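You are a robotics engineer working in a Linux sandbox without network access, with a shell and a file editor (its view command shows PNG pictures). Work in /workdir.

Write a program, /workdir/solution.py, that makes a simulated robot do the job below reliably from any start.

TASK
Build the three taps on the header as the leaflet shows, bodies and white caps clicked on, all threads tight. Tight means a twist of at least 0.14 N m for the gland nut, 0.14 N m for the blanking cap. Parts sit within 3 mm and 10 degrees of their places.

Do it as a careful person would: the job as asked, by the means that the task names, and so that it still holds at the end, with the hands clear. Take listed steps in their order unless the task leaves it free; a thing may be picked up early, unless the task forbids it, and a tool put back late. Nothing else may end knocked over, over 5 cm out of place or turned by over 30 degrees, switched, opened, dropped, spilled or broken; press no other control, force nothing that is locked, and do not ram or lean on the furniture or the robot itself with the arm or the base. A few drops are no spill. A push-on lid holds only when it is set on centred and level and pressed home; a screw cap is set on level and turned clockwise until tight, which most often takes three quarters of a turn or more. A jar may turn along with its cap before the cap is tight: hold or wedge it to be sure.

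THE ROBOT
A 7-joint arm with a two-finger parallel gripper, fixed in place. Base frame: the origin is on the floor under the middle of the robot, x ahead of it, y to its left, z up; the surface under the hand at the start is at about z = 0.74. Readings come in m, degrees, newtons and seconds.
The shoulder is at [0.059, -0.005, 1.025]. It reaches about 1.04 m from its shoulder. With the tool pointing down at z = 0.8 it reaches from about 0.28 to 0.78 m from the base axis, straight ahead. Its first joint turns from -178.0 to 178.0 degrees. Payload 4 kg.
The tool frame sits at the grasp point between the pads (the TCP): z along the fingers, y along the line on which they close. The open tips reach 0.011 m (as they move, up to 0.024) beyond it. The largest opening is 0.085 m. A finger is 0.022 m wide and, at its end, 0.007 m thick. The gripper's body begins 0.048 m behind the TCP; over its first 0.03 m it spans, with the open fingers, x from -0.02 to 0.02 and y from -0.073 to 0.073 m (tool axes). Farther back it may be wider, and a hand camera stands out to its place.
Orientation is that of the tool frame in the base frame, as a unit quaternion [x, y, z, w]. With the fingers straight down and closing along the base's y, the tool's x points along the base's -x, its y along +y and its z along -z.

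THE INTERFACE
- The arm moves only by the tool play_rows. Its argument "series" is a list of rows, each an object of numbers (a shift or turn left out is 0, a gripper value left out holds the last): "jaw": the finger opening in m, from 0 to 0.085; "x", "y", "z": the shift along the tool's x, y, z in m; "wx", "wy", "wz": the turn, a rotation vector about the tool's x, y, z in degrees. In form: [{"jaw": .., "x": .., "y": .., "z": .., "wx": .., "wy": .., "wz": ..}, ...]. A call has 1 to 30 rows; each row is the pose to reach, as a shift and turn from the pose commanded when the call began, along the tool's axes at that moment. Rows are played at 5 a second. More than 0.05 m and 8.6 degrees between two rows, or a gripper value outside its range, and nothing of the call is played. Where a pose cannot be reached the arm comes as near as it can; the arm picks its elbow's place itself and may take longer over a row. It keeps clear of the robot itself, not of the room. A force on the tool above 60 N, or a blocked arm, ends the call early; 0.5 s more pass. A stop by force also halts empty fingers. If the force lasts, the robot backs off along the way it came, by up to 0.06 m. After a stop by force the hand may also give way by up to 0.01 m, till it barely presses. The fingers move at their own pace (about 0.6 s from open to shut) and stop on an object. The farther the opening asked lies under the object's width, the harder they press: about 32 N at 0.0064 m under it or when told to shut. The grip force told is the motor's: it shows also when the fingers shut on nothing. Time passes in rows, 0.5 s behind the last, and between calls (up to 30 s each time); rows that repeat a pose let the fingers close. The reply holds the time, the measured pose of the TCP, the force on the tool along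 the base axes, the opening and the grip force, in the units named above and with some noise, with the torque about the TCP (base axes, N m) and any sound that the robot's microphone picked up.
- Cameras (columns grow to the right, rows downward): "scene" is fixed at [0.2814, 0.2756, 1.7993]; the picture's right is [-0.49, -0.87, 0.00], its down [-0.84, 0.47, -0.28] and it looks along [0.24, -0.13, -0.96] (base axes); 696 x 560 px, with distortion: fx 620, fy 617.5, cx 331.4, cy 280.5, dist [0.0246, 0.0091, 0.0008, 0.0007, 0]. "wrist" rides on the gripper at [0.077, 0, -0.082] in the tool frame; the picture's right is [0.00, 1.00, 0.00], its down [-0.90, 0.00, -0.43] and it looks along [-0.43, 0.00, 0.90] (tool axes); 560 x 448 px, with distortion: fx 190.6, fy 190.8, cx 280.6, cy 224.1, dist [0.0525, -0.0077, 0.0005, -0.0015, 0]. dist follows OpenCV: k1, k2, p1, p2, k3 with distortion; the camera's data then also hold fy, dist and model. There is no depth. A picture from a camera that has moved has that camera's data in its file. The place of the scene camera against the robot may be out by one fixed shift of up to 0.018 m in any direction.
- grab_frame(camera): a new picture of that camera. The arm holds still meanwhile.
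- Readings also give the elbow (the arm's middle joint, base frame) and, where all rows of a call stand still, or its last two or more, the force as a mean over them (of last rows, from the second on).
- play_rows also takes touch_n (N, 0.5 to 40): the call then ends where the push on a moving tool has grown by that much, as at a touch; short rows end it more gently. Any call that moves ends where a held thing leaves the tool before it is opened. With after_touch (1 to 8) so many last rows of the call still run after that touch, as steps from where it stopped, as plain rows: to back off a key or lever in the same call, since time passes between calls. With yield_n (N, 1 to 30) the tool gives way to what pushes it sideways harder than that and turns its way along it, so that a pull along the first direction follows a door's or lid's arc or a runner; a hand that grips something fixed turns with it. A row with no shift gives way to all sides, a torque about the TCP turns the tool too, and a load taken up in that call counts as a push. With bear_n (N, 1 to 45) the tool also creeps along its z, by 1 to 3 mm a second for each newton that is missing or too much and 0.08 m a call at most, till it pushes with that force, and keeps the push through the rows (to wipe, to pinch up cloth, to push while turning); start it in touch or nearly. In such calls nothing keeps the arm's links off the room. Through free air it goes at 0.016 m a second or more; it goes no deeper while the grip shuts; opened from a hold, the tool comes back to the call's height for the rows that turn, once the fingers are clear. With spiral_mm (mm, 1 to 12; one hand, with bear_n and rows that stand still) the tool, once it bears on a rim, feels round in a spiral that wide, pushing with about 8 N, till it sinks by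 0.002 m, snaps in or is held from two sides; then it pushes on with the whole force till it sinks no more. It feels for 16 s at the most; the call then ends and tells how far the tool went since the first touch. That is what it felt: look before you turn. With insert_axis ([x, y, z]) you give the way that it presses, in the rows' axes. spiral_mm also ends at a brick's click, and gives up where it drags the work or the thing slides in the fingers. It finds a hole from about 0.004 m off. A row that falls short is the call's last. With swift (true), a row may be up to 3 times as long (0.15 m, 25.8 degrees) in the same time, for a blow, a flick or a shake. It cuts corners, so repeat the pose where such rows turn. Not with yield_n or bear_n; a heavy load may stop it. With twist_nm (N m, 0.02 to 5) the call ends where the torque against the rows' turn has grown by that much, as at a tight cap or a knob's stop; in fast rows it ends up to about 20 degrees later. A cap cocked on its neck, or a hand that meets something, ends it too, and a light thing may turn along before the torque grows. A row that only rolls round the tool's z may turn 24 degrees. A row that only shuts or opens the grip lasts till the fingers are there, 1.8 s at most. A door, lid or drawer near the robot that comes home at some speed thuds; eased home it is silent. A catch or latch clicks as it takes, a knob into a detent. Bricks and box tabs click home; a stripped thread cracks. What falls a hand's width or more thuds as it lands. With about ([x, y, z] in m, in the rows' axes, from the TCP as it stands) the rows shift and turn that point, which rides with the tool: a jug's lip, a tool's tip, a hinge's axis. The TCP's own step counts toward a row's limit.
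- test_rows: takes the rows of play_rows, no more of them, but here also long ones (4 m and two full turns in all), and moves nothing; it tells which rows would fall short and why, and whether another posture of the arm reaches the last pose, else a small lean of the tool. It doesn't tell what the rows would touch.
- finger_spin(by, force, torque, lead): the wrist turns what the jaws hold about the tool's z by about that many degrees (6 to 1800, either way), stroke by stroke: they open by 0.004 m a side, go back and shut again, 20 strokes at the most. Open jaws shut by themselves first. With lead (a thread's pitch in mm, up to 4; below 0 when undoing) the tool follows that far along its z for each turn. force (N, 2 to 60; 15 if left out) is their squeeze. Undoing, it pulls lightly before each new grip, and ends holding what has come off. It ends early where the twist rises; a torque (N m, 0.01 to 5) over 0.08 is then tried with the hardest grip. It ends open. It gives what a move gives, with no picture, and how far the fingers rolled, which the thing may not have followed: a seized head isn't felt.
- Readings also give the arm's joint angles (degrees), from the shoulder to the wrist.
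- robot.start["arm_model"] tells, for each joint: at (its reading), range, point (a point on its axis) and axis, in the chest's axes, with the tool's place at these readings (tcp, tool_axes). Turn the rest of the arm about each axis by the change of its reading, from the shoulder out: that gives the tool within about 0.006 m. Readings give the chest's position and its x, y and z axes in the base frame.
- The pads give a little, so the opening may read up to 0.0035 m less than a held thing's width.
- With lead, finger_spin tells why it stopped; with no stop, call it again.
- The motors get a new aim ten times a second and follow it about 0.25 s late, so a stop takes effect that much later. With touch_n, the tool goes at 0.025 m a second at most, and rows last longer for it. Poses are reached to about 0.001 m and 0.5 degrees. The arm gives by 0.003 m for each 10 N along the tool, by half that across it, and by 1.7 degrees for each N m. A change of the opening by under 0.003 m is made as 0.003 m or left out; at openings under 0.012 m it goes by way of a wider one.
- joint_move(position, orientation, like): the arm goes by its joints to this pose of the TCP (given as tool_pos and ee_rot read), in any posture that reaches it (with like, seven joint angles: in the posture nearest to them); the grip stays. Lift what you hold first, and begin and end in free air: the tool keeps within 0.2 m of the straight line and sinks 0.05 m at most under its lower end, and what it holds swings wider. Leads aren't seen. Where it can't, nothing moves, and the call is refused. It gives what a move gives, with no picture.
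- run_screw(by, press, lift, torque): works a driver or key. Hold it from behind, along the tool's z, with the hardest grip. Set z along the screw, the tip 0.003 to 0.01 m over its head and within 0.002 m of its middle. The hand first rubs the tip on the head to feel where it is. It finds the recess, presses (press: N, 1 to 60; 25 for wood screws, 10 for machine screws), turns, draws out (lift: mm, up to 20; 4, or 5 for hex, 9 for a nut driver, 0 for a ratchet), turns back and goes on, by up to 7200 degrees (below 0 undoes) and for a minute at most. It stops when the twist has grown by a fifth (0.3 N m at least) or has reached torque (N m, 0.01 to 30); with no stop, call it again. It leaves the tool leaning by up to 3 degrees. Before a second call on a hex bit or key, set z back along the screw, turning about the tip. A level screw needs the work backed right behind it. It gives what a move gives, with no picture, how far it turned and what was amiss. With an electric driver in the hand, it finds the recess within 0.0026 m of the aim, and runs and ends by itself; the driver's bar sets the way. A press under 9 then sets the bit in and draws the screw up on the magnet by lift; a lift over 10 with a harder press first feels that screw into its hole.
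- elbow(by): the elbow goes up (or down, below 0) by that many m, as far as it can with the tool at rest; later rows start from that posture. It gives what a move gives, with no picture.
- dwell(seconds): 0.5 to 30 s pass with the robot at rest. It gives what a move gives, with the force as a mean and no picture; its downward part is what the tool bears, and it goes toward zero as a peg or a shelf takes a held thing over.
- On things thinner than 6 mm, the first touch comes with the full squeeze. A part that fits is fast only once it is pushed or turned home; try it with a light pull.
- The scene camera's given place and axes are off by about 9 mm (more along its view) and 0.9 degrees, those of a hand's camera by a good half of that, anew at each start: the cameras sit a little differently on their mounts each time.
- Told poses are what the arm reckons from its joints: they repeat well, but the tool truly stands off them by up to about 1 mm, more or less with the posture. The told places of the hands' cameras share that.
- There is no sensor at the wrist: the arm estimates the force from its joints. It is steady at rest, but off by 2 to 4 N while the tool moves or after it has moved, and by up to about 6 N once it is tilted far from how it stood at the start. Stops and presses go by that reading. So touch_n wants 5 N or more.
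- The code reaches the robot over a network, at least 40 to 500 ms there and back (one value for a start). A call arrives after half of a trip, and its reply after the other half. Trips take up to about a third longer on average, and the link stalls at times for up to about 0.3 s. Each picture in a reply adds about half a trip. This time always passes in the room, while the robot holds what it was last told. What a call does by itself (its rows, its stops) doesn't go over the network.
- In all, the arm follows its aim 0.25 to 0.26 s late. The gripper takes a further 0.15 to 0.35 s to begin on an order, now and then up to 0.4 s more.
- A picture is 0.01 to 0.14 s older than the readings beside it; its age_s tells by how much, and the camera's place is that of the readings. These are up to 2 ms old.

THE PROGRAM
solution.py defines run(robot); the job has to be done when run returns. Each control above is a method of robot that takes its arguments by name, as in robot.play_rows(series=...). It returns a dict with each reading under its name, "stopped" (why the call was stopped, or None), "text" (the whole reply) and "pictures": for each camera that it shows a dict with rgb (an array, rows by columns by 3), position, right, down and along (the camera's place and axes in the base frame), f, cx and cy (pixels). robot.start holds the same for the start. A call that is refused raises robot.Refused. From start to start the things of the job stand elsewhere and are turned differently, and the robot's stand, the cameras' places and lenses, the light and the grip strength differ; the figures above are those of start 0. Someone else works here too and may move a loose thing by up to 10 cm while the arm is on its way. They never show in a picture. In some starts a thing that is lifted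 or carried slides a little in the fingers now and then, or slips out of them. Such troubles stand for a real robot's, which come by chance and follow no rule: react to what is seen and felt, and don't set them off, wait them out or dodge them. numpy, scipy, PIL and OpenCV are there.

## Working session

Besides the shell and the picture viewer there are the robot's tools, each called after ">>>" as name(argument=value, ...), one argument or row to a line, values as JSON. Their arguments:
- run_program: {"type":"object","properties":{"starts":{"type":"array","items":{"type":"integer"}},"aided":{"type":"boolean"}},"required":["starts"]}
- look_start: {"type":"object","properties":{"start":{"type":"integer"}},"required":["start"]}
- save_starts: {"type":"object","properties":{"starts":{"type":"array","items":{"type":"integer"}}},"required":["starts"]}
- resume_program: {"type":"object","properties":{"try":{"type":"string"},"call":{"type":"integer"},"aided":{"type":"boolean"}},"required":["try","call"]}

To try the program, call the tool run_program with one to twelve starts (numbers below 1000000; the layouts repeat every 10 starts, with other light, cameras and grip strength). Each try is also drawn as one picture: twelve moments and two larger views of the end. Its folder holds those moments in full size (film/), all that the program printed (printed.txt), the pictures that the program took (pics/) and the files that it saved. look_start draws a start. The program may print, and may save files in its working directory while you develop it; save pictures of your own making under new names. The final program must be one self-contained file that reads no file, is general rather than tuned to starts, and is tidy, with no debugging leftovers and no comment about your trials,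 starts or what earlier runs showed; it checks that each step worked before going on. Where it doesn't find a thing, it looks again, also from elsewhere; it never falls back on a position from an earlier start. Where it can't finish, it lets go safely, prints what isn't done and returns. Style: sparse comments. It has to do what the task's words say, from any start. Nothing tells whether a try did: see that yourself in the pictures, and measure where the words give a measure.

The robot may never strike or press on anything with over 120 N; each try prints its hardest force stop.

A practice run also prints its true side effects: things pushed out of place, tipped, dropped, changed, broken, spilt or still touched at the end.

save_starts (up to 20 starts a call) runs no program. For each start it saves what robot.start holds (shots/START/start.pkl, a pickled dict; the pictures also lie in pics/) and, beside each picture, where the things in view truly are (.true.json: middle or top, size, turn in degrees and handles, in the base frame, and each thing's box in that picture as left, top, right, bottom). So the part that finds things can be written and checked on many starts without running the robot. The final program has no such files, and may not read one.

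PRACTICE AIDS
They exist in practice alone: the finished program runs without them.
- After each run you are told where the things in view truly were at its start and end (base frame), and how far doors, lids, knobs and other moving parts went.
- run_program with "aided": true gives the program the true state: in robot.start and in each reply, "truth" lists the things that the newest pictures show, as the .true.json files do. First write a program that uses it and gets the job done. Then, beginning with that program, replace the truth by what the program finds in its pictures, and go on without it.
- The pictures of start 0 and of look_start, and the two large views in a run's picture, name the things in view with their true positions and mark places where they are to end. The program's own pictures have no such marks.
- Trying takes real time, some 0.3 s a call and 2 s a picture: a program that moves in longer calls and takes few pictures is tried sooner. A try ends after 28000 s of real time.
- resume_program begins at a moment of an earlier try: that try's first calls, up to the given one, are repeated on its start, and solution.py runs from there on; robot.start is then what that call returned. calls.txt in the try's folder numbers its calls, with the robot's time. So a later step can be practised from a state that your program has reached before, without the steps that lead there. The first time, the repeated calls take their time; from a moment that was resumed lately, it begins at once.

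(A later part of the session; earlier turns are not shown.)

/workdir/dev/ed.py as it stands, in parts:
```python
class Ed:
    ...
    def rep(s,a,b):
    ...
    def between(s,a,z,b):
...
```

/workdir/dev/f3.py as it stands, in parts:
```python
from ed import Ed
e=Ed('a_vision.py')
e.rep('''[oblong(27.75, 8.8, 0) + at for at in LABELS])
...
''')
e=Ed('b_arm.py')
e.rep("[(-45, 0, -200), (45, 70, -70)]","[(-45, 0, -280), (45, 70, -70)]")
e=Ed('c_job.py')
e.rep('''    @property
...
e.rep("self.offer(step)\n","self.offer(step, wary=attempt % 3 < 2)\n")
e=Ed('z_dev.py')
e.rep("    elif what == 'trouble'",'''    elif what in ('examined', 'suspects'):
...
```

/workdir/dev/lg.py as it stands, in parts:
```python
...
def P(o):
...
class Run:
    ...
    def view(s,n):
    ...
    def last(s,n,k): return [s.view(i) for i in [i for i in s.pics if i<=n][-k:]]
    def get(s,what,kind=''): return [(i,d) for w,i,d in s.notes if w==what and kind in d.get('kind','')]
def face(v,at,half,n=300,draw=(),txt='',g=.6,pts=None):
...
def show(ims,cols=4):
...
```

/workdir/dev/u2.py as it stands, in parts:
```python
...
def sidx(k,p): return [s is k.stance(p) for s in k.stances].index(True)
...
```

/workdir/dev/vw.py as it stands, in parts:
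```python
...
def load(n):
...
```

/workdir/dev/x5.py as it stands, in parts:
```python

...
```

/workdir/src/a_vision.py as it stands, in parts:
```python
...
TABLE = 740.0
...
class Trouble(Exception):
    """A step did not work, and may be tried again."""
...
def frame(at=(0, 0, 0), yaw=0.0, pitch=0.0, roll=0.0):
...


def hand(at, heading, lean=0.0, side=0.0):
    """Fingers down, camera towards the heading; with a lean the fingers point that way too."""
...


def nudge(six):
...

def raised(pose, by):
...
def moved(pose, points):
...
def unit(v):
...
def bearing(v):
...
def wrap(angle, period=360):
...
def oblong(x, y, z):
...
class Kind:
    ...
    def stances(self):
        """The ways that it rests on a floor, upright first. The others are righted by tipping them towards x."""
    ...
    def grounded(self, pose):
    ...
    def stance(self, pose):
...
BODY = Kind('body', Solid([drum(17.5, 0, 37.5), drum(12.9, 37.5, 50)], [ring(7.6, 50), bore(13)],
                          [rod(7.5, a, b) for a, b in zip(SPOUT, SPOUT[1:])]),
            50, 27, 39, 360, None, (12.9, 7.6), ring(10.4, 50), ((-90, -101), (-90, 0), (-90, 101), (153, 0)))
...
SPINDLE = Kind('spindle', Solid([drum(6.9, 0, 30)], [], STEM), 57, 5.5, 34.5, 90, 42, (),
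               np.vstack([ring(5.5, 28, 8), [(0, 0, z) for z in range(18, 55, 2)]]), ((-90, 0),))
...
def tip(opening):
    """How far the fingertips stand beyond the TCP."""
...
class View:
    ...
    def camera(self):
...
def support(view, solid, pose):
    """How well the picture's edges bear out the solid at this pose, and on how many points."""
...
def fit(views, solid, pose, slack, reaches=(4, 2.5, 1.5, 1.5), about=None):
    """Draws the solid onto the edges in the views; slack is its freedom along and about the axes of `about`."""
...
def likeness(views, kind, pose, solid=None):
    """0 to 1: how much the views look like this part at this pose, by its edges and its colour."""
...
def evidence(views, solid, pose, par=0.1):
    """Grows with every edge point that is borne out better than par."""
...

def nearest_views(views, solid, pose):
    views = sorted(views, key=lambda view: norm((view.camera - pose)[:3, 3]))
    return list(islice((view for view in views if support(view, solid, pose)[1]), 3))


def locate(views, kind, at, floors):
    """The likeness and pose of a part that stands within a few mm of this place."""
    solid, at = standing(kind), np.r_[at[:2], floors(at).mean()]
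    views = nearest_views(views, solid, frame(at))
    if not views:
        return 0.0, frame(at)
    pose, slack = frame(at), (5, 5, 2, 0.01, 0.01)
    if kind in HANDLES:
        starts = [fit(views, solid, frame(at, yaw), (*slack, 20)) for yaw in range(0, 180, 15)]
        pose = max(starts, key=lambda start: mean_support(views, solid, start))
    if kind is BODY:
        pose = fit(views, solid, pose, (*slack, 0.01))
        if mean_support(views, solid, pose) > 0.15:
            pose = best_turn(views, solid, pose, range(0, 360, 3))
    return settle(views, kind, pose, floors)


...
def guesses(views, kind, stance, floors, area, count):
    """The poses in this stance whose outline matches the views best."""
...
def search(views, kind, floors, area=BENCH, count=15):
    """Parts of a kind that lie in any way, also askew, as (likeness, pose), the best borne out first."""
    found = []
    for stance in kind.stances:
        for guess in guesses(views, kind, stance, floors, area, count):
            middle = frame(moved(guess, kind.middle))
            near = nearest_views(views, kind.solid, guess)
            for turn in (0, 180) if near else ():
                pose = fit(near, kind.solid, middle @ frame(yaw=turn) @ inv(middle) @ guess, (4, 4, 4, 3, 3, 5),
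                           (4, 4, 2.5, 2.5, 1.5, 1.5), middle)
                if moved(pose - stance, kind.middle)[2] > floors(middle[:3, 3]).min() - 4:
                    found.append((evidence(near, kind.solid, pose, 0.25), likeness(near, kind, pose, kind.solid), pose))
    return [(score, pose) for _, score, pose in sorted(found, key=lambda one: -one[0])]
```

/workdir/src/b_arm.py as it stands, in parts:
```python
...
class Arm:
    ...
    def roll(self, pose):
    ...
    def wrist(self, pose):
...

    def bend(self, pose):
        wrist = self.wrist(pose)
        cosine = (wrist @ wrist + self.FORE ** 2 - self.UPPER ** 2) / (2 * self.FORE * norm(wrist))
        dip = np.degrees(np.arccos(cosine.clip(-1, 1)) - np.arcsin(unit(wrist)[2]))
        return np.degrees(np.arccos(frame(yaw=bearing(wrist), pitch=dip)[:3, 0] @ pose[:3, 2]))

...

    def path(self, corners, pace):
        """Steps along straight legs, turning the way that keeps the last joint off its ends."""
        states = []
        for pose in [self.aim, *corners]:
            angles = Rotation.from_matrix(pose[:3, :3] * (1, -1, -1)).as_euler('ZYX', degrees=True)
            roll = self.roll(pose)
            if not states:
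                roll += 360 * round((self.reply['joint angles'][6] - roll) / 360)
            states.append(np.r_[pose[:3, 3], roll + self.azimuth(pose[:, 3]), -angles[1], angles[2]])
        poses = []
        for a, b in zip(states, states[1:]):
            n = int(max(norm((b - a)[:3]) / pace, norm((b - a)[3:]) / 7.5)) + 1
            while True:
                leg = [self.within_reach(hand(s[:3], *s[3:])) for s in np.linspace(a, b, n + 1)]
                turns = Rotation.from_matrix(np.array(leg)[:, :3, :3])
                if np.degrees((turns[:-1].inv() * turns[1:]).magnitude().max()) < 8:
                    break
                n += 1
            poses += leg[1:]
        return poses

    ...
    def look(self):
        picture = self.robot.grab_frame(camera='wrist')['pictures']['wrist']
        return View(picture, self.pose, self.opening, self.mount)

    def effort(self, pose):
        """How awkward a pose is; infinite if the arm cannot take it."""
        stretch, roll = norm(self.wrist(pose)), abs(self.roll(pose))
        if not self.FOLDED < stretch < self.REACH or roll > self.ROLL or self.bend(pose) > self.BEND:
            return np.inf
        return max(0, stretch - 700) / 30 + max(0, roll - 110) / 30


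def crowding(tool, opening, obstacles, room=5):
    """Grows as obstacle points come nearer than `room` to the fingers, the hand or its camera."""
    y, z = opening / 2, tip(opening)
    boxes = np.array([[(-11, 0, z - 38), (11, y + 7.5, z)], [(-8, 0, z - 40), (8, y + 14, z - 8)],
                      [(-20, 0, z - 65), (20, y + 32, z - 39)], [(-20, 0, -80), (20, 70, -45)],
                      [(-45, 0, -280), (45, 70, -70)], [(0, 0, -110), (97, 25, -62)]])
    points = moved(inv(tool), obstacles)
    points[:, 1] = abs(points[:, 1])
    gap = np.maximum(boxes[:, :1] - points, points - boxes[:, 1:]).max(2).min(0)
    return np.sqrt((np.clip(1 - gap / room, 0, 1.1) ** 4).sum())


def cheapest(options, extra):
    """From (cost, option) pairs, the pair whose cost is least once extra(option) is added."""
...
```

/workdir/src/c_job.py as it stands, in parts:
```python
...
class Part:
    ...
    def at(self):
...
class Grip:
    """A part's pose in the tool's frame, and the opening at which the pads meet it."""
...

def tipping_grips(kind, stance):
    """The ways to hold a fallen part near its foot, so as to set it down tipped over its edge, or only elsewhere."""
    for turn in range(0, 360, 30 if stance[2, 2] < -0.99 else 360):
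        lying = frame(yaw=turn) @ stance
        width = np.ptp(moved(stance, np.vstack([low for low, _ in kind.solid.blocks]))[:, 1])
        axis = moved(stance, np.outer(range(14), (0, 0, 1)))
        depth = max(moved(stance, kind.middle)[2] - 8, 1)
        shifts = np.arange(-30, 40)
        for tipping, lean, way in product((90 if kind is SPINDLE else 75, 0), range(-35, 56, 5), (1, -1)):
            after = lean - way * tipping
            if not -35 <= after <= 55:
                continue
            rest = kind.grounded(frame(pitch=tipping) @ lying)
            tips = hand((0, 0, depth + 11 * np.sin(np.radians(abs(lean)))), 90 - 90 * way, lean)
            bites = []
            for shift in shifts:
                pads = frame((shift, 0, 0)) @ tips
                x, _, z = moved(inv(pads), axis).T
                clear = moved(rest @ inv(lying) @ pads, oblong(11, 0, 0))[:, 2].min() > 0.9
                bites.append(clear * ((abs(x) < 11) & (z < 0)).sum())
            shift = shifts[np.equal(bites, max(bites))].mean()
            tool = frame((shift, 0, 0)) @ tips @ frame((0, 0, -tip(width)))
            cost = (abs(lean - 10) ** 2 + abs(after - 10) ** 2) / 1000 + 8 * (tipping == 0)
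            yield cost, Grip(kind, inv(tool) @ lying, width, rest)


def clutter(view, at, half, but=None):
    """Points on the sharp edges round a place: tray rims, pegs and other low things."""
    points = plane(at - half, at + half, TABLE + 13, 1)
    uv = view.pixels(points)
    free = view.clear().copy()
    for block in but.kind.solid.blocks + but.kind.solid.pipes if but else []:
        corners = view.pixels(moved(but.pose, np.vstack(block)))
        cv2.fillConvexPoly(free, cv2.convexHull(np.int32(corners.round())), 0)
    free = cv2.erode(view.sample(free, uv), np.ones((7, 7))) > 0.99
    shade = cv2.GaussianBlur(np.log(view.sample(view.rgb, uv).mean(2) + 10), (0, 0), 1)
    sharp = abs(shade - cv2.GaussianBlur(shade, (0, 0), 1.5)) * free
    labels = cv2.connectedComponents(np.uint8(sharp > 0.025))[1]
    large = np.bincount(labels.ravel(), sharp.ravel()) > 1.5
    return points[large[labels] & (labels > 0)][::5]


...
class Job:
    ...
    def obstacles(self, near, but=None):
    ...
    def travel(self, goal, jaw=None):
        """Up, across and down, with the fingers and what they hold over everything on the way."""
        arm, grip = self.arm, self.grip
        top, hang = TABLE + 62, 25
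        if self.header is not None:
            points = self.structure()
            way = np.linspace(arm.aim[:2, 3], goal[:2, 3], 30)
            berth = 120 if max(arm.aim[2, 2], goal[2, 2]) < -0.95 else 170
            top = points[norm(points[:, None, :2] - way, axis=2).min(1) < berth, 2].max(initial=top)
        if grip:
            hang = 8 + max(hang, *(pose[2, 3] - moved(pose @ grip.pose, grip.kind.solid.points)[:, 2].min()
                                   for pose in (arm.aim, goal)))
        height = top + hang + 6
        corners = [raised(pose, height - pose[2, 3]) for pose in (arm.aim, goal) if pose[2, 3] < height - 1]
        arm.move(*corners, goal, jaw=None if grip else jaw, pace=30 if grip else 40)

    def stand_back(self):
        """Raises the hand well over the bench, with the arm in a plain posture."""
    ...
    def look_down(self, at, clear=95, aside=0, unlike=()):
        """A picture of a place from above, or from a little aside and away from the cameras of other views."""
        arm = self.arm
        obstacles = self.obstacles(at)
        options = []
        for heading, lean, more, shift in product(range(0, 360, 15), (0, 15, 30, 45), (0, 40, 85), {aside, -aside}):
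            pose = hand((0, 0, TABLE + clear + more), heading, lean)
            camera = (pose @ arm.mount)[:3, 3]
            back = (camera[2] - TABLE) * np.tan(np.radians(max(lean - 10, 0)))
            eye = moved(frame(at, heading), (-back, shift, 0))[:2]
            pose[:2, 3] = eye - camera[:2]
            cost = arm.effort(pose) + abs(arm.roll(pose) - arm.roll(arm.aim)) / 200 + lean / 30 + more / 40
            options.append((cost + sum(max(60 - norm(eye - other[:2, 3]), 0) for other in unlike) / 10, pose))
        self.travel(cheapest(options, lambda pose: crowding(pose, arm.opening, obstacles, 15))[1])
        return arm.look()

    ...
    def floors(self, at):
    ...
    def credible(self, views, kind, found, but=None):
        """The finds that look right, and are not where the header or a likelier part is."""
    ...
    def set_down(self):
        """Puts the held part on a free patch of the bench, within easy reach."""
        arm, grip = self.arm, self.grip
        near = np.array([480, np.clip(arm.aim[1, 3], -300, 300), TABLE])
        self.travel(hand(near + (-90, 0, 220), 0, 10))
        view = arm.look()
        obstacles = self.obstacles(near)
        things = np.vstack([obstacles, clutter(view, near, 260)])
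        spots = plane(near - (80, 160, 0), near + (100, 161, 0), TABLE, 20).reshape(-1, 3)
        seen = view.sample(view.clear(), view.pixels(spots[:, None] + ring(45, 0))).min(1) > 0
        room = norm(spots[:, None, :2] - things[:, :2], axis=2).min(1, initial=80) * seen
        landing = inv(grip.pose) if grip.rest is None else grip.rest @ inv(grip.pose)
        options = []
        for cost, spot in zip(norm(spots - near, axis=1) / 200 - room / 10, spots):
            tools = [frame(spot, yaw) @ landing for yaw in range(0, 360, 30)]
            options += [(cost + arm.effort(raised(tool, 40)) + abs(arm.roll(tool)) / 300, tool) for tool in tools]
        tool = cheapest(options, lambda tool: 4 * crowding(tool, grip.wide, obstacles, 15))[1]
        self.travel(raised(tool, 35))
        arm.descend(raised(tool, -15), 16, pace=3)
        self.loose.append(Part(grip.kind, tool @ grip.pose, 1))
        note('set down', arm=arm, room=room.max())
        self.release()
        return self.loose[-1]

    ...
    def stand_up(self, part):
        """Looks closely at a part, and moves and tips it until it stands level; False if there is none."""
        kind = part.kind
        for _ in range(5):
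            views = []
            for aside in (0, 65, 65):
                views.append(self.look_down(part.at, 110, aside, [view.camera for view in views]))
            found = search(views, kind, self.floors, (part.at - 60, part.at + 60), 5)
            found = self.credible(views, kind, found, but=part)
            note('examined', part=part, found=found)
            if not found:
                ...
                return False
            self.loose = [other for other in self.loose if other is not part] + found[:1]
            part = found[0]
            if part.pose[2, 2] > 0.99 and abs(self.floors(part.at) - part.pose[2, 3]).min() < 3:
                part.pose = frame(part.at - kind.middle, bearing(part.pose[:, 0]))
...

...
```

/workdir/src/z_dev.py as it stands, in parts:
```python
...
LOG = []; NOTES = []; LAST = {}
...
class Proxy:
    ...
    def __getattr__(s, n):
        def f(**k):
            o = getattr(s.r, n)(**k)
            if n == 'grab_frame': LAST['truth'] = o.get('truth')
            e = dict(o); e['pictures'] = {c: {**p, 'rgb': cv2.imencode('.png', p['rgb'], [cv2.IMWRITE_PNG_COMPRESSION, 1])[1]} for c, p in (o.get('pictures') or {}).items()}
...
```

```bash
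cd /workdir/dev; grep -h ' stock' ../runs/026*/printed.txt; python - <<'E'
from u2 import *
r=Run(26)
for i in (374,375,398,399):
    n,k,o=r.log[i-1]
    if n!='grab_frame': print(i,len(k['series']),o['text'][:420].replace('\n',' | '), o['joint angles'])
    else: print(r.log[i-2][2]['joint angles'])
print(np.array([l[2]['joint angles'] for l in r.log if l[2].get('joint angles')])[::16])
V=[r.view(i) for i in r.pics[:14]]
job=Job.__new__(Job); job.header=r.header
for k in (BODY,):
    print([(round(s,2),moved(p,k.middle).round(),sidx(k,p)) for s,p in search(V,k,job.floors)[:6]])
E
```

```text
  stock #32 bod0.60(381,-169) sea0.76(525,370) sea0.69(524,453) sea0.68(525,530) bla0.38(466,285) red0.49(422,2) ora0.47(455,410) gla0.72(667,-224) gla0.43(368,101) gla0.42(369,393) whi0.45(440,307) whi0.39(390,323)
  stock #32 bod0.60(381,-169) sea0.76(525,370) sea0.69(524,453) sea0.68(525,530) bla0.38(466,285) red0.49(422,2) ora0.47(455,410) gla0.72(667,-224) gla0.43(368,101) gla0.42(369,393) whi0.45(440,307) whi0.39(390,323) blu0.54(407,50) blu0.32(537,201) ora0.42(536,127) spi0.56(460,-248) spi0.50(417,-220) spi0.56(379,-367) gla0.62(367,394) gla0.44(815,356) whi0.31(550,97) whi0.39(528,262)
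[45.0, 71.7, 66.7, 38.8, 113.9, -76.3, -159.3]
375 7 clock: 1304.0 | tool_pos: [0.793, 0.3587, 0.843] | ee_rot: [0.967, 0.074, 0.244, -0.018] | contact_force: [1.2, -0.3, -0.9] | moment: [0.27, 0.43, -0.02] | opening: 0.0467 | grasp_force: 0.1 | joint angles: [50.2, 81.3, 91.4, 45.4, 93.1, -68.9, -175.3] | elbow: [0.336, 0.313, 1.0819] | out of reach, approached as far as the arm can: row 4 (row 4: joint 7 at its end (1 is at the shoulder); short by 0.01 m and 4.0 degrees) | joints allow  [50.2, 81.3, 91.4, 45.4, 93.1, -68.9, -175.3]
[102.1, 71.6, 102.0, 115.2, 111.9, -92.7, -119.6]
399 13 clock: 1335.4 | tool_pos: [0.3545, 0.3248, 0.8425] | ee_rot: [0.962, -0.046, 0.269, 0.016] | contact_force: [1.2, -0.3, 0.0] | moment: [0.22, 0.45, 0.1] | opening: 0.0268 | grasp_force: 0.0 | joint angles: [111.8, 97.6, 118.7, 121.9, 96.8, -87.1, -175.5] | elbow: [-0.0811, 0.392, 0.9641] | out of reach, approached as far as the arm can: row 9 (row 9: joint 7 at its end (1 is at the shoulder); short by 0.006 m and 5.0 degrees) | joints a [111.8, 97.6, 118.7, 121.9, 96.8, -87.1, -175.5]
[[ -48.5   28.7   21.7   86.5  -23.8   63.8   77.6]
 [  20.1   21.7  -24.9   98.9   21.4   54.1  -54.3]
 [  -9.3   31.7  -34.1  111.9   25.1   43.8   20.5]
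 [  81.1   52.4   27.1  118.9   57.1   29.2 -148.2]
 [  19.1   12.5  -20.9  111.6   14.1   49.5  -48.1]
 [  76.2   54.3   19.   125.    80.4   35.  -174.1]
 [  22.6   39.7  -15.1  124.    60.1   44.9   20.8]
 [ -54.7   25.8    2.1  115.    -1.5   39.    57.7]
 [ -43.2   27.4   -8.2  112.7    5.6   40.1   46.5]
 [ -37.7   54.7    7.6   65.4   -5.6   64.9   15. ]
 [ -40.8   47.3    4.5   82.    -8.6   41.4   19.4]
 [ -47.5   41.7    6.6   83.3   -5.3   55.2   25.5]
 [ -40.8   52.     4.2   80.4   -8.8   38.9   19.1]
 [ -20.8   45.3    1.4   75.5   -1.4   59.1    7.6]
 [  65.8   44.8    8.5   76.8   -7.1   58.8  -86.6]
 [  28.    52.3  -14.4   73.7    6.4   84.9  -12.1]
 [  59.8   65.3   46.9   66.8  154.7  -87.  -137.2]
 [  50.3   80.9   97.    44.9   89.3  -72.7 -175.3]
 [  -9.8    8.2  -10.8  100.2    1.8   59.6   -1.5]]
[(np.float64(0.63), array([ 381., -170.,  765.]), 0), (np.float64(0.52), array([ 381., -170.,  765.]), 0), (np.float64(0.3), array([707., 183., 765.]), 0), (np.float64(0.3), array([ 385., -179.,  766.]), 4), (np.float64(0.29), array([525., 528., 764.]), 0), (np.float64(0.26), array([849., -20., 761.]), 2)]
```

```bash
cd /workdir/dev; python - <<'E'
from u2 import *
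for s in [31,33,*range(40,50)]:
    r=Run(19,s); J=np.array([l[2]['joint angles']+[l[2]['elbow'][2]*100] for l in r.log[3:] if l[2].get('joint angles')]); print(s,J.min(0).round(),J.max(0).round())
r=Run(26)
arm=Arm.__new__(Arm); arm.shoulder=np.array([60,0,1025.])
prev=0
for i,l in enumerate(r.log):
    o=l[2]
    if o.get('joint angles') and abs(o['joint angles'][4]-prev)>30 and i<375:
        T=P(o); prev=o['joint angles'][4]; print(i+1,T[:3,3].round(),'roll %.0f lean %.0f bend %.0f'%(arm.roll(T),np.degrees(np.arcsin(T[2,0])),arm.bend(T)),np.round(o['joint angles']))
V=[r.view(i) for i in r.pics[:14]]
print([(round(s,2),moved(p-BODY.stances[4],BODY.middle).round(),sidx(BODY,p)) for s,p in search(V,BODY,lambda at:np.array([700,744.]),((650,100),(750,250)),2)[:3]], moved(BODY.stances[4],BODY.middle))
E
```

```text
31 [ -59.    8.  -90.   20.  -40.   -3. -147.  110.] [ 62.  80.  42. 130.  74. 104. 150. 144.]
33 [ -63.    8. -104.   15.  -37.  -10. -146.  101.] [ 34.  93.  40. 123.  80. 113. 118. 144.]
40 [ -56.    8. -113.   27.  -61.  -10. -159.  109.] [ 80.  81.  76. 136.  83. 106. 134. 144.]
41 [ -59.    8.  -41.   28.  -31.   -1. -115.  115.] [ 57.  73.  42. 128.  32. 107. 152. 144.]
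42 [ -53.    8. -114.   21.  -41.   -4. -161.  108.] [ 53.  83.  44. 133.  81. 101. 114. 144.]
43 [ -64.    3. -105.   17.  -55.  -29. -145.  100.] [ 50.  94.  50. 128.  79. 110. 119. 145.]
44 [ -57.    8. -114.   17.  -27.   -5. -160.  109.] [ 43.  82.  31. 133.  80. 101. 104. 144.]
45 [ -63.    8. -113.   20.  -40.   -3. -148.  107.] [ 48.  85.  44. 131.  79. 102. 115. 144.]
46 [ -63.    8. -106.   16.  -36.    4. -148.  108.] [ 50.  83.  38. 119.  82. 110. 118. 144.]
47 [ -56.    8. -112.   14.  -31.    1. -156.  105.] [ 51.  88.  32. 123.  89. 116. 112. 144.]
48 [ -54.    8. -113.   25.  -28.   -3. -172.  111.] [ 55.  79.  33. 130.  79. 105. 106. 144.]
49 [ -56.    8. -113.   20.  -40.   -4. -161.  110.] [ 53.  81.  45. 133.  86. 101. 115. 144.]
39 [459. 285. 840.] roll -19 lean 45 bend 37 [ 98.  60.  74. 136.  46. -38. -93.]
60 [389. 213. 960.] roll -32 lean 10 bend 49 [ 20.  13. -20. 111.  14.  50. -48.]
62 [426. 220. 806.] roll -61 lean 45 bend 47 [  82.   47.   29.  122.   57.   29. -145.]
67 [370. 250. 850.] roll -69 lean 0 bend 41 [ 31.  28. -10. 112.   8.  41. -76.]
73 [427. 223. 840.] roll -62 lean 46 bend 51 [  79.   42.   24.  119.   53.   38. -139.]
77 [390. 224. 960.] roll -34 lean 10 bend 50 [ 21.  14. -21. 110.  15.  51. -51.]
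96 [427. 214. 805.] roll -60 lean 50 bend 52 [  84.   50.   28.  122.   63.   33. -154.]
101 [370. 244. 850.] roll -68 lean 0 bend 40 [ 25.  28. -18. 112.  13.  41. -81.]
113 [426. 191. 799.] roll -58 lean 50 bend 51 [  76.   48.   19.  126.   76.   37. -167.]
120 [ 480.    1. 1040.] roll 0 lean 12 bend 60 [  7.   8.   8. 101.  -1.  60.   2.]
134 [405.  54. 840.] roll 101 lean -29 bend 44 [ 20.  32. -18. 122.  52.  51.  32.]
138 [390.  54. 960.] roll -9 lean 10 bend 45 [ -1.   4. -12. 121.   4.  46. -13.]
341 [452. 247. 802.] roll 28 lean 45 bend 44 [  9.  42.  -3. 137.  48. -43.   1.]
346 [422. 192. 850.] roll 32 lean 0 bend 42 [  52.   31.   34.  111.  156.  -46. -124.]
358 [385. 262. 800.] roll -39 lean 45 bend 45 [ 117.   79.   82.  139.   66.  -37. -143.]
363 [321. 260. 851.] roll -45 lean 0 bend 38 [  94.   47.   78.  119.  127.  -62. -169.]
375 [793. 359. 843.] roll -17 lean 28 bend 47 [  50.   81.   91.   45.   93.  -69. -175.]
[(np.float64(0.36), array([709., 189., 734.]), 4), (np.float64(0.3), array([707., 183., 736.]), 0), (np.float64(0.25), array([706., 184., 737.]), 0)] [ 0.  0. 29.]
```

```bash
cd /workdir/dev; cat > f4.py <<'E'
from ed import Ed
e=Ed('a_vision.py')
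e.between("def nearest_views(","def locate(",'''def nearest_views(views, solid, pose):
    """Of many views, the three nearest that show the solid; of a few, all that do."""
    views = sorted(views, key=lambda view: norm((view.camera - pose)[:3, 3]))
    return list(islice((view for view in views if support(view, solid, pose)[1]), 3 if len(views) > 5 else None))


''')
e.between("    for stance in kind.stances:\n        for guess in","    return [(score, pose) for _, score",'''    for stance in kind.stances:
        turns = range(0, 360, 180 if abs(stance[2, 2]) < 0.5 else 45 if kind is BODY else 360)
        for guess in guesses(views, kind, stance, floors, area, count):
            crown = frame(moved(guess, kind.middle * (1 + stance[2, 2])))
            near = nearest_views(views, kind.solid, guess)
            for turn in turns if near else ():
                pose = fit(near, kind.solid, crown @ frame(yaw=turn) @ inv(crown) @ guess, (4, 4, 4, 3, 3, 5),
                           (4, 4, 2.5, 2.5, 1.5, 1.5), crown)
                sunk = floors(crown[:3, 3]).min() - moved(pose - stance, kind.middle)[2]
                if sunk < 2.5 + kind.height / 10:
                    found.append((evidence(near, kind.solid, pose, 0.25), likeness(near, kind, pose, kind.solid), pose))
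''')
e=Ed('c_job.py')
e.rep("sum(max(60 - norm(eye - other[:2, 3]), 0) for other in unlike) / 10","sum(max(1.3 * aside - norm(eye - other[:2, 3]), 0) for other in unlike) / 12")
e.rep("for aside in (0, 65, 65):","for aside in (0, 120, 120, 120, 120):")
e.between("def tipping_grips(","def clutter(",'''def tipping_grips(kind, stance):
    """The ways to hold a fallen part near its foot, so as to set it down tipped over its edge, or only elsewhere."""
    width = np.ptp(moved(stance, np.vstack([low for low, _ in kind.solid.blocks]))[:, 1])
    axis = moved(stance, np.outer(range(14), (0, 0, 1)))
    depth = max(moved(stance, kind.middle)[2] - 8, 1)
    shifts = np.arange(-30, 40)

    def fingertips(heading, lean):
        return hand((0, 0, depth + 11 * np.sin(np.radians(abs(lean)))), heading, lean)

    def bite(tips, rest):
        x, _, z = moved(inv(tips), axis).T
        clear = moved(rest @ inv(stance) @ tips, oblong(11, 0, 0))[:, 2].min() > 0.9
        return clear * ((abs(x) < 11) & (z < 0)).sum()

    for tipping, lean, way in product((90 if kind is SPINDLE else 75, 0), range(-35, 56, 5), (1, -1)):
        after = lean - way * tipping
        if -35 <= after <= 55:
            rest, tips = kind.grounded(frame(pitch=tipping) @ stance), fingertips(90 - 90 * way, lean)
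            bites = np.array([bite(frame((shift, 0, 0)) @ tips, rest) for shift in shifts])
            tool = frame((shifts[bites == bites.max()].mean(), 0, 0)) @ tips @ frame((0, 0, -tip(width)))
            cost = ((lean - 10) ** 2 + (after - 10) ** 2) / 1000 + 7 * (tipping == 0)
            for turn in range(0, 360, 30 if stance[2, 2] < -0.99 else 360):
                yield cost, Grip(kind, inv(tool) @ stance @ frame(yaw=turn), width, rest @ frame(yaw=turn))
    if abs(stance[2, 2]) < 0.5:  # by its ends, as when it has rolled against a rim
        for heading, lean, shift in product((-90, 90), (0, 15, 30, 45), range(-8, 9, 4)):
            tool = frame((0, shift, 0)) @ fingertips(heading, lean) @ frame((0, 0, -tip(kind.height)))
            yield 7 + lean / 15 + abs(shift) / 4 * (1 + lean / 5), Grip(kind, inv(tool) @ stance, kind.height, stance)


''')
e.rep('''        arm, grip = self.arm, self.grip
        top, hang = TABLE + 62, 25
''','''        arm, grip = self.arm, self.grip
        if arm.reply['joint angles'][5] < -15 and arm.bend(goal) > 30:  # the wrist has flipped over
            self.stand_back()
        top, hang = TABLE + 62, 25
''')
e.between("        landing = inv(grip.pose)","        self.travel(raised(tool, 35))",'''        # a fallen part also needs room for the next grip on it
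        hands = [inv(grip.pose)] if grip.rest is None else [grip.rest @ inv(grip.pose), hand((0, 0, 25), 0, 50)]
        options = []
        for cost, spot in zip(norm(spots - near, axis=1) / 200 - room / 10, spots):
            for yaw in range(0, 360, 30):
                tools = frame(spot, yaw) @ hands
                options.append((cost + arm.effort(raised(tools[0], 40)) + abs(arm.roll(tools[0])) / 300, tools))
        tool = cheapest(options, lambda tools: sum(4 * crowding(tool, grip.wide, obstacles, 15) for tool in tools))[1][0]
''')
e.rep('''            found = self.credible(views, kind, found, but=part)
''','''            found = self.credible(views, kind, [one for one in found if one[0] > 0.38], but=part)
''')
e.rep('''            self.loose = [other for other in self.loose if other is not part] + found[:1]
            part = found[0]
''','''            self.loose = [other for other in self.loose if other is not part and not other.near(found[0].at, 14)]
            part = found[0]
            self.loose.append(part)
''')
E
python f4.py; cd ..; src/build ../dev/x5.py ../dev/dall.py; cat > dev/sr <<'E'
#!/bin/sh
grep -hv '^$' /workdir/runs/$1_*/printed.txt | grep -v '^  stock\|^  header' | sed 's/F=\[[^]]*\] Mz=[^ ]* //; s/ gf=[^ ]*//; s/t=[0-9]* //; s/  */ /g; s/\([0-9][0-9]\)\.[0-9]*/\1/g' | awk '/^ plan/{printf "   c%s psi%s ln%s w%s cr%s",$3,$5,$7,$9,$11;next} /^ gripped/{printf " %s",$NF;next} /^ set down/{printf " %s\n",$NF;next} {print}' | cut -c1-${2:-130}
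E
```

```text
(no output)
```

>>> resume_program(
  try="020_start41",
  call=278,
  aided=true,
)

```text
start 41: the program ran to its end; ended at 1403 s after 353 calls; force stops 0; side effects: none; picture: runs/027_start41/film.png
truly, at the start (base frame, m): tap header middle [0.575, 0.17, 0.775], turned -90.0 degrees; outlet seal middle [0.525, 0.532, 0.748], turned -90.0 degrees; tap spindle middle [0.52, -0.03, 0.772], turned -90.0 degrees; red wing handle middle [0.701, 0.056, 0.747], turned 64.0 degrees; outlet seal middle [0.525, 0.452, 0.748], turned -90.0 degrees; tap spindle middle [0.52, -0.11, 0.772], turned -90.0 degrees; blue wing handle middle [0.757, -0.122, 0.751], turned 173.0 degrees; outlet seal middle [0.525, 0.372, 0.748], turned -90.0 degrees; tap spindle middle [0.52, -0.19, 0.772], turned -90.0 degrees; orange wing handle middle [0.639, -0.106, 0.751], turned 142.0 degrees; tap body middle [0.557, 0.603, 0.769], turned -129.0 degrees; gland nut middle [0.617, -0.2, 0.752], turned 177.0 degrees; handle cap middle [0.769, 0.015, 0.747], turned 23.0 degrees; tap body middle [0.722, 0.564, 0.769], turned -7.0 degrees; gland nut middle [0.694, -0.181, 0.752], turned -142.0 degrees; handle cap middle [0.77, -0.074, 0.751], turned 62.0 degrees
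truly, at the end (base frame, m): tap header middle [0.575, 0.17, 0.775], turned -90.0 degrees; outlet seal middle [0.525, 0.531, 0.748], turned -90.0 degrees; tap spindle middle [0.468, -0.275, 0.747], turned 14.0 degrees; red wing handle middle [0.423, 0.003, 0.747], turned 67.0 degrees; outlet seal middle [0.525, 0.451, 0.748], turned -90.0 degrees; tap spindle middle [0.39, -0.214, 0.747], turned 77.0 degrees; blue wing handle middle [0.409, 0.044, 0.749], turned -160.0 degrees; outlet seal middle [0.525, 0.371, 0.748], turned -90.0 degrees; tap spindle middle [0.355, -0.38, 0.747], turned -63.0 degrees; orange wing handle middle [0.455, 0.411, 0.747], turned 141.0 degrees; tap body middle [0.369, -0.153, 0.765], turned -142.0 degrees; gland nut middle [0.474, -0.399, 0.758], turned 150.0 degrees; handle cap middle [0.44, 0.308, 0.747], turned 26.0 degrees; tap body middle [0.511, 0.15, 0.758], turned -62.0 degrees; gland nut middle [0.668, -0.224, 0.752], turned -143.0 degrees; handle cap middle [0.55, 0.098, 0.757], turned 81.0 degrees
```

```bash
cd /workdir; dev/sr 027
```

```text
===== blanking cap [466 285 750] 0.37
TROUBLE the arm fell short of its aim
 trouble #40 p=[363 175 850] psi=-1 op=0.0 
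===== red handle [422 2.1 746] 0.48
TROUBLE the arm fell short of its aim
 trouble #51 p=[450 8.1 849] psi=32 op=10 
===== blue handle [409 43 748] 0.54
TROUBLE the arm fell short of its aim
 trouble #64 p=[253 66 886] psi=-52 op=19 
===== orange handle [454 409 746] 0.43
 examined #79 0.57 [454 410 746] t1 TRUE[455 411 747] y141 t0
RESULT True
===== spindle [ 467 -275 747] 0.58
TROUBLE the arm fell short of its aim
 trouble #88 p=[ 333 -207 850] psi=-75 op=30 
===== spindle [ 353 -380 748] 0.57
TROUBLE the arm fell short of its aim
 trouble #102 p=[ 251 -264 850] psi=-97 op=40 
===== spindle [ 389 -213 747 ] 0.51
TROUBLE the arm fell short of its aim
 trouble #115 p=[ 254 -150 884] psi=16 op=50 
===== body [ 381 -169 764] 0.61
TROUBLE the arm fell short of its aim
 trouble #128 p=[255 -43 850] psi=-81 op=60 
===== body [708 190 766] 0.38
 examined #147 0.54 [707 190 767] t153 TRUE[701 173 759] y156 t153
   c3.8 psi-110 ln-29 w35 cr0.0 op=34 room=49
TROUBLE the arm fell short of its aim
 trouble #168 p=[462 180 849] psi=37 op=45 
===== gland nut [ 667 -224 751] 0.74
 examined #188 0.66 [ 667 -224 751] t0 TRUE[ 668 -224 752] y-143 t0
RESULT True
===== gland nut [365 394 746] 0.62
 examined #200 0.69 [366 395 748] t179 TRUE[366 395 748] y-86 t180
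   c2.8 psi89 ln-30 w36 cr0.0 op=36TROUBLE the arm fell short of its aim
 trouble #209 p=[422 281 929] psi=-18 op=36 
===== gland nut [ 541 -637 755] 0.48
TROUBLE the arm fell short of its aim
 trouble #224 p=[ 619 -375 898] psi=-69 op=36 
 room=80
===== white cap [440 306 746] 0.43
TROUBLE the arm fell short of its aim
 trouble #246 p=[311 236 849] psi=75 op=46 
===== white cap [390 323 750] 0.4
 examined #260 0.42 [389 323 748] t93 
   c3.0 psi159 ln-33 w17 cr0.0 op=16 room=62
 examined #281 0.32 [396 357 747 ] t180 
   c2.9 psi151 ln-30 w17 cr0.0 op=16 room=62
 examined #309 0.43 [395 357 747] t97 
   c7.5 psi27 ln17 w17 cr0.0 op=16 room=62
TROUBLE the arm fell short of its aim
 trouble #329 p=[265 172 850 ] psi=-21 op=26 
===== white cap [528 255 757] 0.39
 examined #343 
RESULT False
```

```bash
cd /workdir/dev; python - <<'E'
from u2 import *
r=Run(27)
arm=Arm.__new__(Arm); arm.shoulder=np.array([60,0,1025.])
for i in (33,35,37,39,40,47,49,51,62,64,86,88,100,102,113,115,166,168,207,209,222,224):
    n,k,o=r.log[i-1]
    if n=='grab_frame': continue
    T=P(o); t=[l for l in o['text'].splitlines() if 'out of reach' in l]
    print(i,n[:4],len(k.get('series',[])),T[:3,3].round(),'roll %.0f lean %.0f bend %.0f st %.0f'%(arm.roll(T),np.degrees(np.arcsin(T[2,0])),arm.bend(T),norm(arm.wrist(T))),np.round(o['joint angles']),t[0][50:150] if t else '')
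st=pickle.load(open('/workdir/shots/1/start.pkl','rb')); print([j['range'] for j in st['arm_model']['joints']] if 'joints' in st['arm_model'] else st['arm_model'].keys())
E
```

```text
40 play 13 [363. 175. 851.] roll -31 lean 33 bend 27 st 241 [  32.   24.  -26.  144.  100.   38. -151.] w 3 (row 3: joint 4 at its end (1 is at the shoulder); short by 0.017 m and 7.0 degrees)
47 play 10 [ 352. -180.  850.] roll 62 lean 45 bend 49 st 310 [-114.   58.  -66.  131.   17.   19.   76.] 
49 play 10 [ 546. -150.  850.] roll 107 lean 45 bend 86 st 611 [-63.  75. -68.  67.  22.  81. 100.] 
51 play 18 [451.   8. 850.] roll 31 lean 45 bend 44 st 238 [-65.  46. -54. 145.   8. -21.  54.] w 8 (row 8: joint 4 at its end (1 is at the shoulder); short by 0.007 m and 2.0 degrees)
62 play 10 [243.  84. 890.] roll -85 lean 30 bend 51 st 277 [ 100.   15.   44.  140.   23.   45. -135.] 
64 play 17 [254.  67. 886.] roll -71 lean 31 bend 47 st 248 [  95.   12.   37.  145.   34.   41. -139.] w 2 (row 2: joint 4 at its end (1 is at the shoulder); short by 0.015 m and 6.0 degrees)
86 play 10 [ 344. -170.  850.] roll -59 lean 30 bend 35 st 300 [ 50.  53.  86. 136. -55.  32. -18.] 
88 play 13 [ 334. -207.  850.] roll -38 lean 33 bend 29 st 250 [ 26.  28.  49. 145. -72.  -7.  15.] w 3 (row 3: joint 4 at its end (1 is at the shoulder); short by 0.014 m and 6.0 degrees)
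100 play 10 [ 262. -246.  850.] roll -54 lean 30 bend 33 st 278 [ 26.  36.  68. 140. -19.  15. -52.] 
102 play 13 [ 252. -264.  851.] roll -43 lean 32 bend 30 st 251 [ 19.  32.  63. 145. -16.   3. -46.] w 2 (row 2: joint 4 at its end (1 is at the shoulder); short by 0.014 m and 6.0 degrees)
113 play 10 [ 226. -172.  890.] roll 76 lean 30 bend 48 st 286 [-134.   31.  -68.  136.   -2.   36.   99.] 
115 play 15 [ 255. -150.  885.] roll 54 lean 32 bend 40 st 236 [-135.   31.  -74.  145.   -6.   20.   86.] w 3 (row 3: joint 4 at its end (1 is at the shoulder); short by 0.02 m and 7.0 degrees)
166 play 8 [618.  29. 849.] roll 102 lean 45 bend 88 st 644 [-36.  73. -56.  57.  11.  82. 105.] 
168 play 19 [463. 180. 850.] roll 13 lean 45 bend 43 st 236 [-25.  46. -53. 145. -20. -42.  52.] w 10 (row 10: joint 4 at its end (1 is at the shoulder); short by 0.007 m and 2.0 degrees)
209 play 22 [423. 282. 930.] roll -56 lean 32 bend 47 st 426 [  85.  103.  148.  112.   96. -116. -176.] w 11 (row 11: joint 6, 7 at its end (1 is at the shoulder); short by 0.005 m and 0.0 degrees)
224 play 22 [ 619. -376.  898.] roll -35 lean 38 bend 36 st 545 [  14.   85.  107.   87.   92.  -70. -175.] w 15 (row 15: joint 7 at its end (1 is at the shoulder); short by 0.009 m and 2.0 degrees)
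dict_keys(['at', 'range', 'point', 'axis', 'slides', 'tcp', 'tool_axes'])
```

```bash
cd /workdir/dev; python - <<'E'
from u2 import *
for s in [31,33,*range(40,50)]:
    r=Run(19,s); J=np.array([l[2]['joint angles']+[l[2]['elbow'][2]*100] for l in r.log[36:] if l[2].get('joint angles')]); print(s,J.min(0)[2:].round(),J.max(0)[2:].round())
r=Run(27)
for i in range(189,210):
    n,k,o=r.log[i-1]
    if n!='grab_frame': print(i,n[:4],P(o)[:3,3].round(),np.round(o['joint angles']))
st=pickle.load(open('/workdir/shots/1/start.pkl','rb')); print(st['arm_model']['range'])
E
```

```text
31 [ -90.   20.  -28.   26. -147.  110.] [ 34. 113.  74.  94. 150. 144.]
33 [-104.   15.  -28.  -10. -146.  101.] [ 39. 123.  80.  98. 105. 144.]
40 [-113.   27.  -61.   38. -159.  109.] [ 76. 119.  83. 106. 127. 144.]
41 [ -41.   28.  -27.   24. -108.  115.] [ 42. 113.  32.  81. 152. 144.]
42 [-114.   21.  -25.   40. -161.  108.] [ 35. 101.  81. 100.  98. 144.]
43 [-105.   17.  -55.  -29. -145.  100.] [ 50. 128.  79.  98. 109. 145.]
44 [-114.   17.  -25.   38. -160.  109.] [ 31. 103.  80.  98. 103. 144.]
45 [-113.   20.  -26.   36. -148.  107.] [ 31. 105.  79.  97. 101. 144.]
46 [-106.   16.  -22.   32. -148.  108.] [ 30. 119.  82.  99.  99. 144.]
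47 [-112.   17.  -21.   38. -156.  105.] [ 29. 116.  89. 101.  98. 144.]
48 [-113.   25.  -27.   39. -172.  111.] [ 33. 102.  79.  98. 102. 144.]
49 [-113.   20.  -33.   40. -161.  110.] [ 39. 104.  86. 100. 102. 144.]
189 play [ 480.    0. 1040.] [ -57.   32.  -90.   99. -139.  -72.  141.]
190 join [ 480.    0. 1040.] [-10.   8. -11. 100.   2.  60.  -2.]
191 play [290. 414. 850.] [ 49.  36. -18.  97.  14.  49. -88.]
193 play [214. 511. 849.] [ 101.   48.    6.   92.   49.   58. -130.]
195 play [187. 315. 850.] [ 105.   38.    4.  119.   45.   57. -154.]
197 play [374. 553. 849.] [  74.   67.    4.   36.   22.   91. -119.]
199 play [445. 216. 850.] [ -38.   53.  -59.  127.  176.   -3. -102.]
201 play [367. 398. 840.] [  71.   59.   26.   60.  175.  -90. -142.]
202 play [367. 398. 766.] [  80.   71.   49.   62.  154.  -86. -131.]
203 play [367. 398. 767.] [  80.   70.   49.   62.  154.  -86. -130.]
204 play [367. 398. 786.] [  80.   69.   49.   62.  155.  -88. -130.]
205 play [ 480.   -0. 1040.] [  64.   23.   89.  102.  150.  -68. -148.]
206 play [389. 300. 959.] [  98.   54.  100.  103.  126.  -80. -172.]
208 play [ 480.   -0. 1040.] [  63.   32.   98.  102.  140.  -75. -138.]
209 play [423. 282. 930.] [  85.  103.  148.  112.   96. -116. -176.]
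[[-175.0, 175.0], [-126.0, 126.0], [-175.0, 175.0], [2.0, 145.0], [-175.0, 175.0], [-117.0, 117.0], [-175.0, 175.0]]
```

```bash
cd /workdir/dev; cat > f5.py <<'E'
from ed import Ed
e=Ed('b_arm.py')
e.between("    def bend(self","    def path(",'''    def pointing(self, pose):
        """The way the fingers point, in the axes of the forearm when the elbow is up."""
        wrist = self.wrist(pose)
        cosine = (wrist @ wrist + self.FORE ** 2 - self.UPPER ** 2) / (2 * self.FORE * norm(wrist))
        dip = np.degrees(np.arccos(cosine.clip(-1, 1)) - np.arcsin(unit(wrist)[2]))
        return pose[:3, 2] @ frame(yaw=bearing(wrist), pitch=dip)[:3, :3]

    def within_reach(self, pose):
        """The pose, leant outwards or inwards as far as it must be."""
        axis = unit(np.cross(pose[:3, 2], pose[:3, 3] - self.shoulder))
        pose = pose.copy()
        for _ in range(120):
            stretch = norm(self.wrist(pose))
            if self.FOLDED - 10 <= stretch <= self.REACH:
                return pose
            pose[:3, :3] = nudge(np.r_[0, 0, 0, np.sign(stretch - self.REACH) * axis / 2])[:3, :3] @ pose[:3, :3]
        raise Trouble('out of reach')

''')
e.between("        stretch, roll = norm(self.wrist(pose))","def crowding",'''        stretch, roll, (along, _, up) = norm(self.wrist(pose)), abs(self.roll(pose)), self.pointing(pose)
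        if not self.FOLDED < stretch < self.REACH or roll > self.ROLL or along < np.cos(np.radians(self.BEND)):
            return np.inf
        return max(0, stretch - 700) / 30 + max(0, roll - 110) / 30 + 15 * max(0, up + 0.3)


''')
e=Ed('c_job.py')
e.rep("if arm.reply['joint angles'][5] < -15 and arm.bend(goal) > 30:  # the wrist has flipped over","if abs(arm.reply['joint angles'][4]) > 110:  # the wrist has flipped over")
e.rep("""            options.append((cost + sum(max(1.3 * aside - norm(eye - other[:2, 3]), 0) for other in unlike) / 12, pose))
""","""            alike = sum(max(70 - abs(wrap(bearing(eye - at[:2]) - side)), 0) for side in sides)
            options.append((cost + alike / 15, pose))
""")
e.rep('''        obstacles = self.obstacles(at)
        options = []
''','''        obstacles = self.obstacles(at)
        sides = [bearing(camera[:2, 3] - at[:2]) for camera in unlike if norm(camera[:2, 3] - at[:2]) > 20]
        options = []
''')
e.rep("or from a little aside and away from the cameras of other views","or from aside, and then not from the side of these cameras")
e.rep("for aside in (0, 120, 120, 120, 120):","for aside in (0, 110, 110, 110, 110):")
e=Ed('z_dev.py')
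e.rep("            o = getattr(s.r, n)(**k)\n","""            try: o = getattr(s.r, n)(**k)
            except s.Refused as e: print('    #', len(LOG), 'STOP refused', n, e); raise
            if 'out of reach' in o['text']: print('    #', len(LOG), 'STOP short', o['text'].split('out of reach')[1][35:135].split('\\n')[0], o['joint angles'])
""")
E
python f5.py; cd ..; sed -i 's/^    job.stand_back()\n    views/XX/' dev/x5.py; src/build ../dev/x5.py ../dev/dall.py
```

```text
(no output)
```

>>> resume_program(
  try="020_start41",
  call=278,
  aided=true,
)

```text
start 41: the program ran to its end; ended at 1494 s after 479 calls; force stops 0; side effects: none; picture: runs/028_start41/film.png
truly, at the start (base frame, m): tap header middle [0.575, 0.17, 0.775], turned -90.0 degrees; outlet seal middle [0.525, 0.532, 0.748], turned -90.0 degrees; tap spindle middle [0.52, -0.03, 0.772], turned -90.0 degrees; red wing handle middle [0.701, 0.056, 0.747], turned 64.0 degrees; outlet seal middle [0.525, 0.452, 0.748], turned -90.0 degrees; tap spindle middle [0.52, -0.11, 0.772], turned -90.0 degrees; blue wing handle middle [0.757, -0.122, 0.751], turned 173.0 degrees; outlet seal middle [0.525, 0.372, 0.748], turned -90.0 degrees; tap spindle middle [0.52, -0.19, 0.772], turned -90.0 degrees; orange wing handle middle [0.639, -0.106, 0.751], turned 142.0 degrees; tap body middle [0.557, 0.603, 0.769], turned -129.0 degrees; gland nut middle [0.617, -0.2, 0.752], turned 177.0 degrees; handle cap middle [0.769, 0.015, 0.747], turned 23.0 degrees; tap body middle [0.722, 0.564, 0.769], turned -7.0 degrees; gland nut middle [0.694, -0.181, 0.752], turned -142.0 degrees; handle cap middle [0.77, -0.074, 0.751], turned 62.0 degrees
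truly, at the end (base frame, m): tap header middle [0.575, 0.17, 0.775], turned -90.0 degrees; outlet seal middle [0.525, 0.531, 0.748], turned -90.0 degrees; tap spindle middle [0.481, -0.399, 0.768], turned 37.0 degrees; red wing handle middle [0.423, 0.003, 0.747], turned 67.0 degrees; outlet seal middle [0.525, 0.451, 0.748], turned -90.0 degrees; tap spindle middle [0.561, -0.46, 0.768], turned 95.0 degrees; blue wing handle middle [0.461, 0.091, 0.747], turned 1.0 degrees; outlet seal middle [0.525, 0.371, 0.748], turned -90.0 degrees; tap spindle middle [0.4, -0.36, 0.768], turned 124.0 degrees; orange wing handle middle [0.455, 0.411, 0.747], turned 141.0 degrees; tap body middle [0.369, -0.153, 0.765], turned -142.0 degrees; gland nut middle [0.399, 0.461, 0.748], turned -102.0 degrees; handle cap middle [0.44, 0.308, 0.747], turned 26.0 degrees; tap body middle [0.463, 0.155, 0.765], turned 137.0 degrees; gland nut middle [0.668, -0.224, 0.752], turned -143.0 degrees; handle cap middle [0.55, 0.098, 0.757], turned 81.0 degrees
```

```bash
cd /workdir; dev/sr 028 170
```

```text
===== blanking cap [465 285 750] 0.35
 examined #41 0.66 [465 286 757] t90 
   c3.1 psi16 ln-20 w35 cr0.2 op=35 room=80
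 examined #62 0.75 [415 210 750] t1 
RESULT True
===== red handle [422 2.1 746] 0.47
 examined #72 0.64 [422 2.4 746] t0 TRUE[423 3. 747] y67 t0
RESULT True
===== blue handle [409 43 749] 0.51
 examined #82 0.60 [409 42 748] t89 TRUE[409 44 749] y-160 t90
   c3.2 psi-70 ln-29 w50 cr0.5 op=50 room=56
 examined #103 0.61 [460 91 746] t0 TRUE[461 91 747] y1.0 t180
RESULT True
===== orange handle [454 409 746] 0.45
 examined #113 0.60 [454 410 746] t0 TRUE[455 411 747] y141 t0
RESULT True
===== spindle [ 467 -275 748] 0.56
 examined #123 0.56 [ 467 -275 747 ] t89 TRUE[ 468 -275 747] y14 t90
   c10 psi14 ln0 w57 cr1.5 op=56 room=80
 examined #144 0.58 [ 475 -395 746] t89 TRUE[ 476 -395 747] y-30 t90
   c4.1 psi-119 ln-34 w13 cr0.0 op=14 room=80
 examined #165 0.63 [ 480 -399 768] t0 TRUE[ 481 -399 768] y37 t0
RESULT True
===== spindle [ 353 -379 748] 0.55
 examined #175 0.51 [ 353 -380 746] t89 TRUE[ 355 -380 747] y-63 t90
   c4.1 psi27 ln54 w13 cr0.0 op=14 room=80
 examined #196 0.61 [ 399 -360 768 ] t0 TRUE[ 400 -360 768] y124 t0
RESULT True
===== spindle [ 389 -213 748 ] 0.52
 examined #206 0.54 [ 389 -213 746] t89 TRUE[ 390 -214 747] y77 t90
   c7.0 psi77 ln1 w57 cr0.0 op=56 room=58
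 examined #227 0.58 [ 560 -374 746] t90 TRUE[ 561 -375 747] y-30 t90
   c4.1 psi-120 ln55 w13 cr0.0 op=14 room=80
 examined #248 0.62 [ 560 -460 768 ] t0 TRUE[ 561 -460 768] y95 t0
RESULT True
===== body [ 380 -169 764] 0.61
 examined #258 0.63 [ 381 -169 764 ] t0 TRUE[ 369 -153 765] y-142 t0
RESULT True
===== body [708 189 762] 0.34
 examined #268 0.63 [707 190 767] t153 TRUE[701 173 759] y156 t153
   c3.7 psi-110 ln-28 w35 cr0.0 op=34 room=42
 examined #289 0.50 [399 141 756] t91 
   c4.9 psi112 ln45 w34 cr2.0 op=34 room=44
 examined #310 0.62 [448 138 764] t0 TRUE[463 155 765] y137 t0
RESULT True
===== gland nut [ 667 -224 751] 0.74
 examined #320 0.68 [ 667 -224 751] t0 TRUE[ 668 -224 752] y-143 t0
RESULT True
===== gland nut [366 394 746] 0.62
 examined #330 0.64 [366 394 747] t180 TRUE[366 395 748] y-86 t180
   c2.9 psi31 ln-30 w36 cr0.0 op=36 room=49
 examined #351 0.57 [396 464 756] t91 TRUE[396 465 758] y-123 t90
   c3.0 psi-33 ln-26 w36 cr0.0 op=36 room=49
 examined #372 0.66 [399 460 747] t0 TRUE[399 461 748] y-102 t0
RESULT True
===== gland nut [368 100 747] 0.42
 examined #382 0.66 [366 97 747] t179 
   c2.8 psi119 ln50 w36 cr0.0 op=36 room=51
 examined #403 0.56 [424 -76 757] t90 
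   c6.3 psi123 ln-20 w36 cr0.0 op=36 room=55
 examined #426 0.71 [ 560 -146 752 ] t0 
RESULT True
===== white cap [440 306 746] 0.45
 examined #436 0.62 [440 307 746] t0 TRUE[440 308 747] y26 t0
RESULT True
===== white cap [390 323 750] 0.39
 examined #446 0.30 [390 323 747] t86 
   c3.0 psi-22 ln-26 w17 cr0.0 op=16 room=58
 examined #467 0.68 [401 358 746] t0 
RESULT True
===== white cap [528 255 757] 0.35
 examined #477 
RESULT False
```

```bash
cd /workdir/dev; python - <<'E'
from u2 import *
r=Run(28); ims=[]
for i,d in r.get('examined','handle')[:3]:
    ims+=[face(v,moved(d['pose'],(0,0,7)),30,330,g=.9) for v in r.last(i,5)]
show(ims,5)
E
```

```text
(no output)
```

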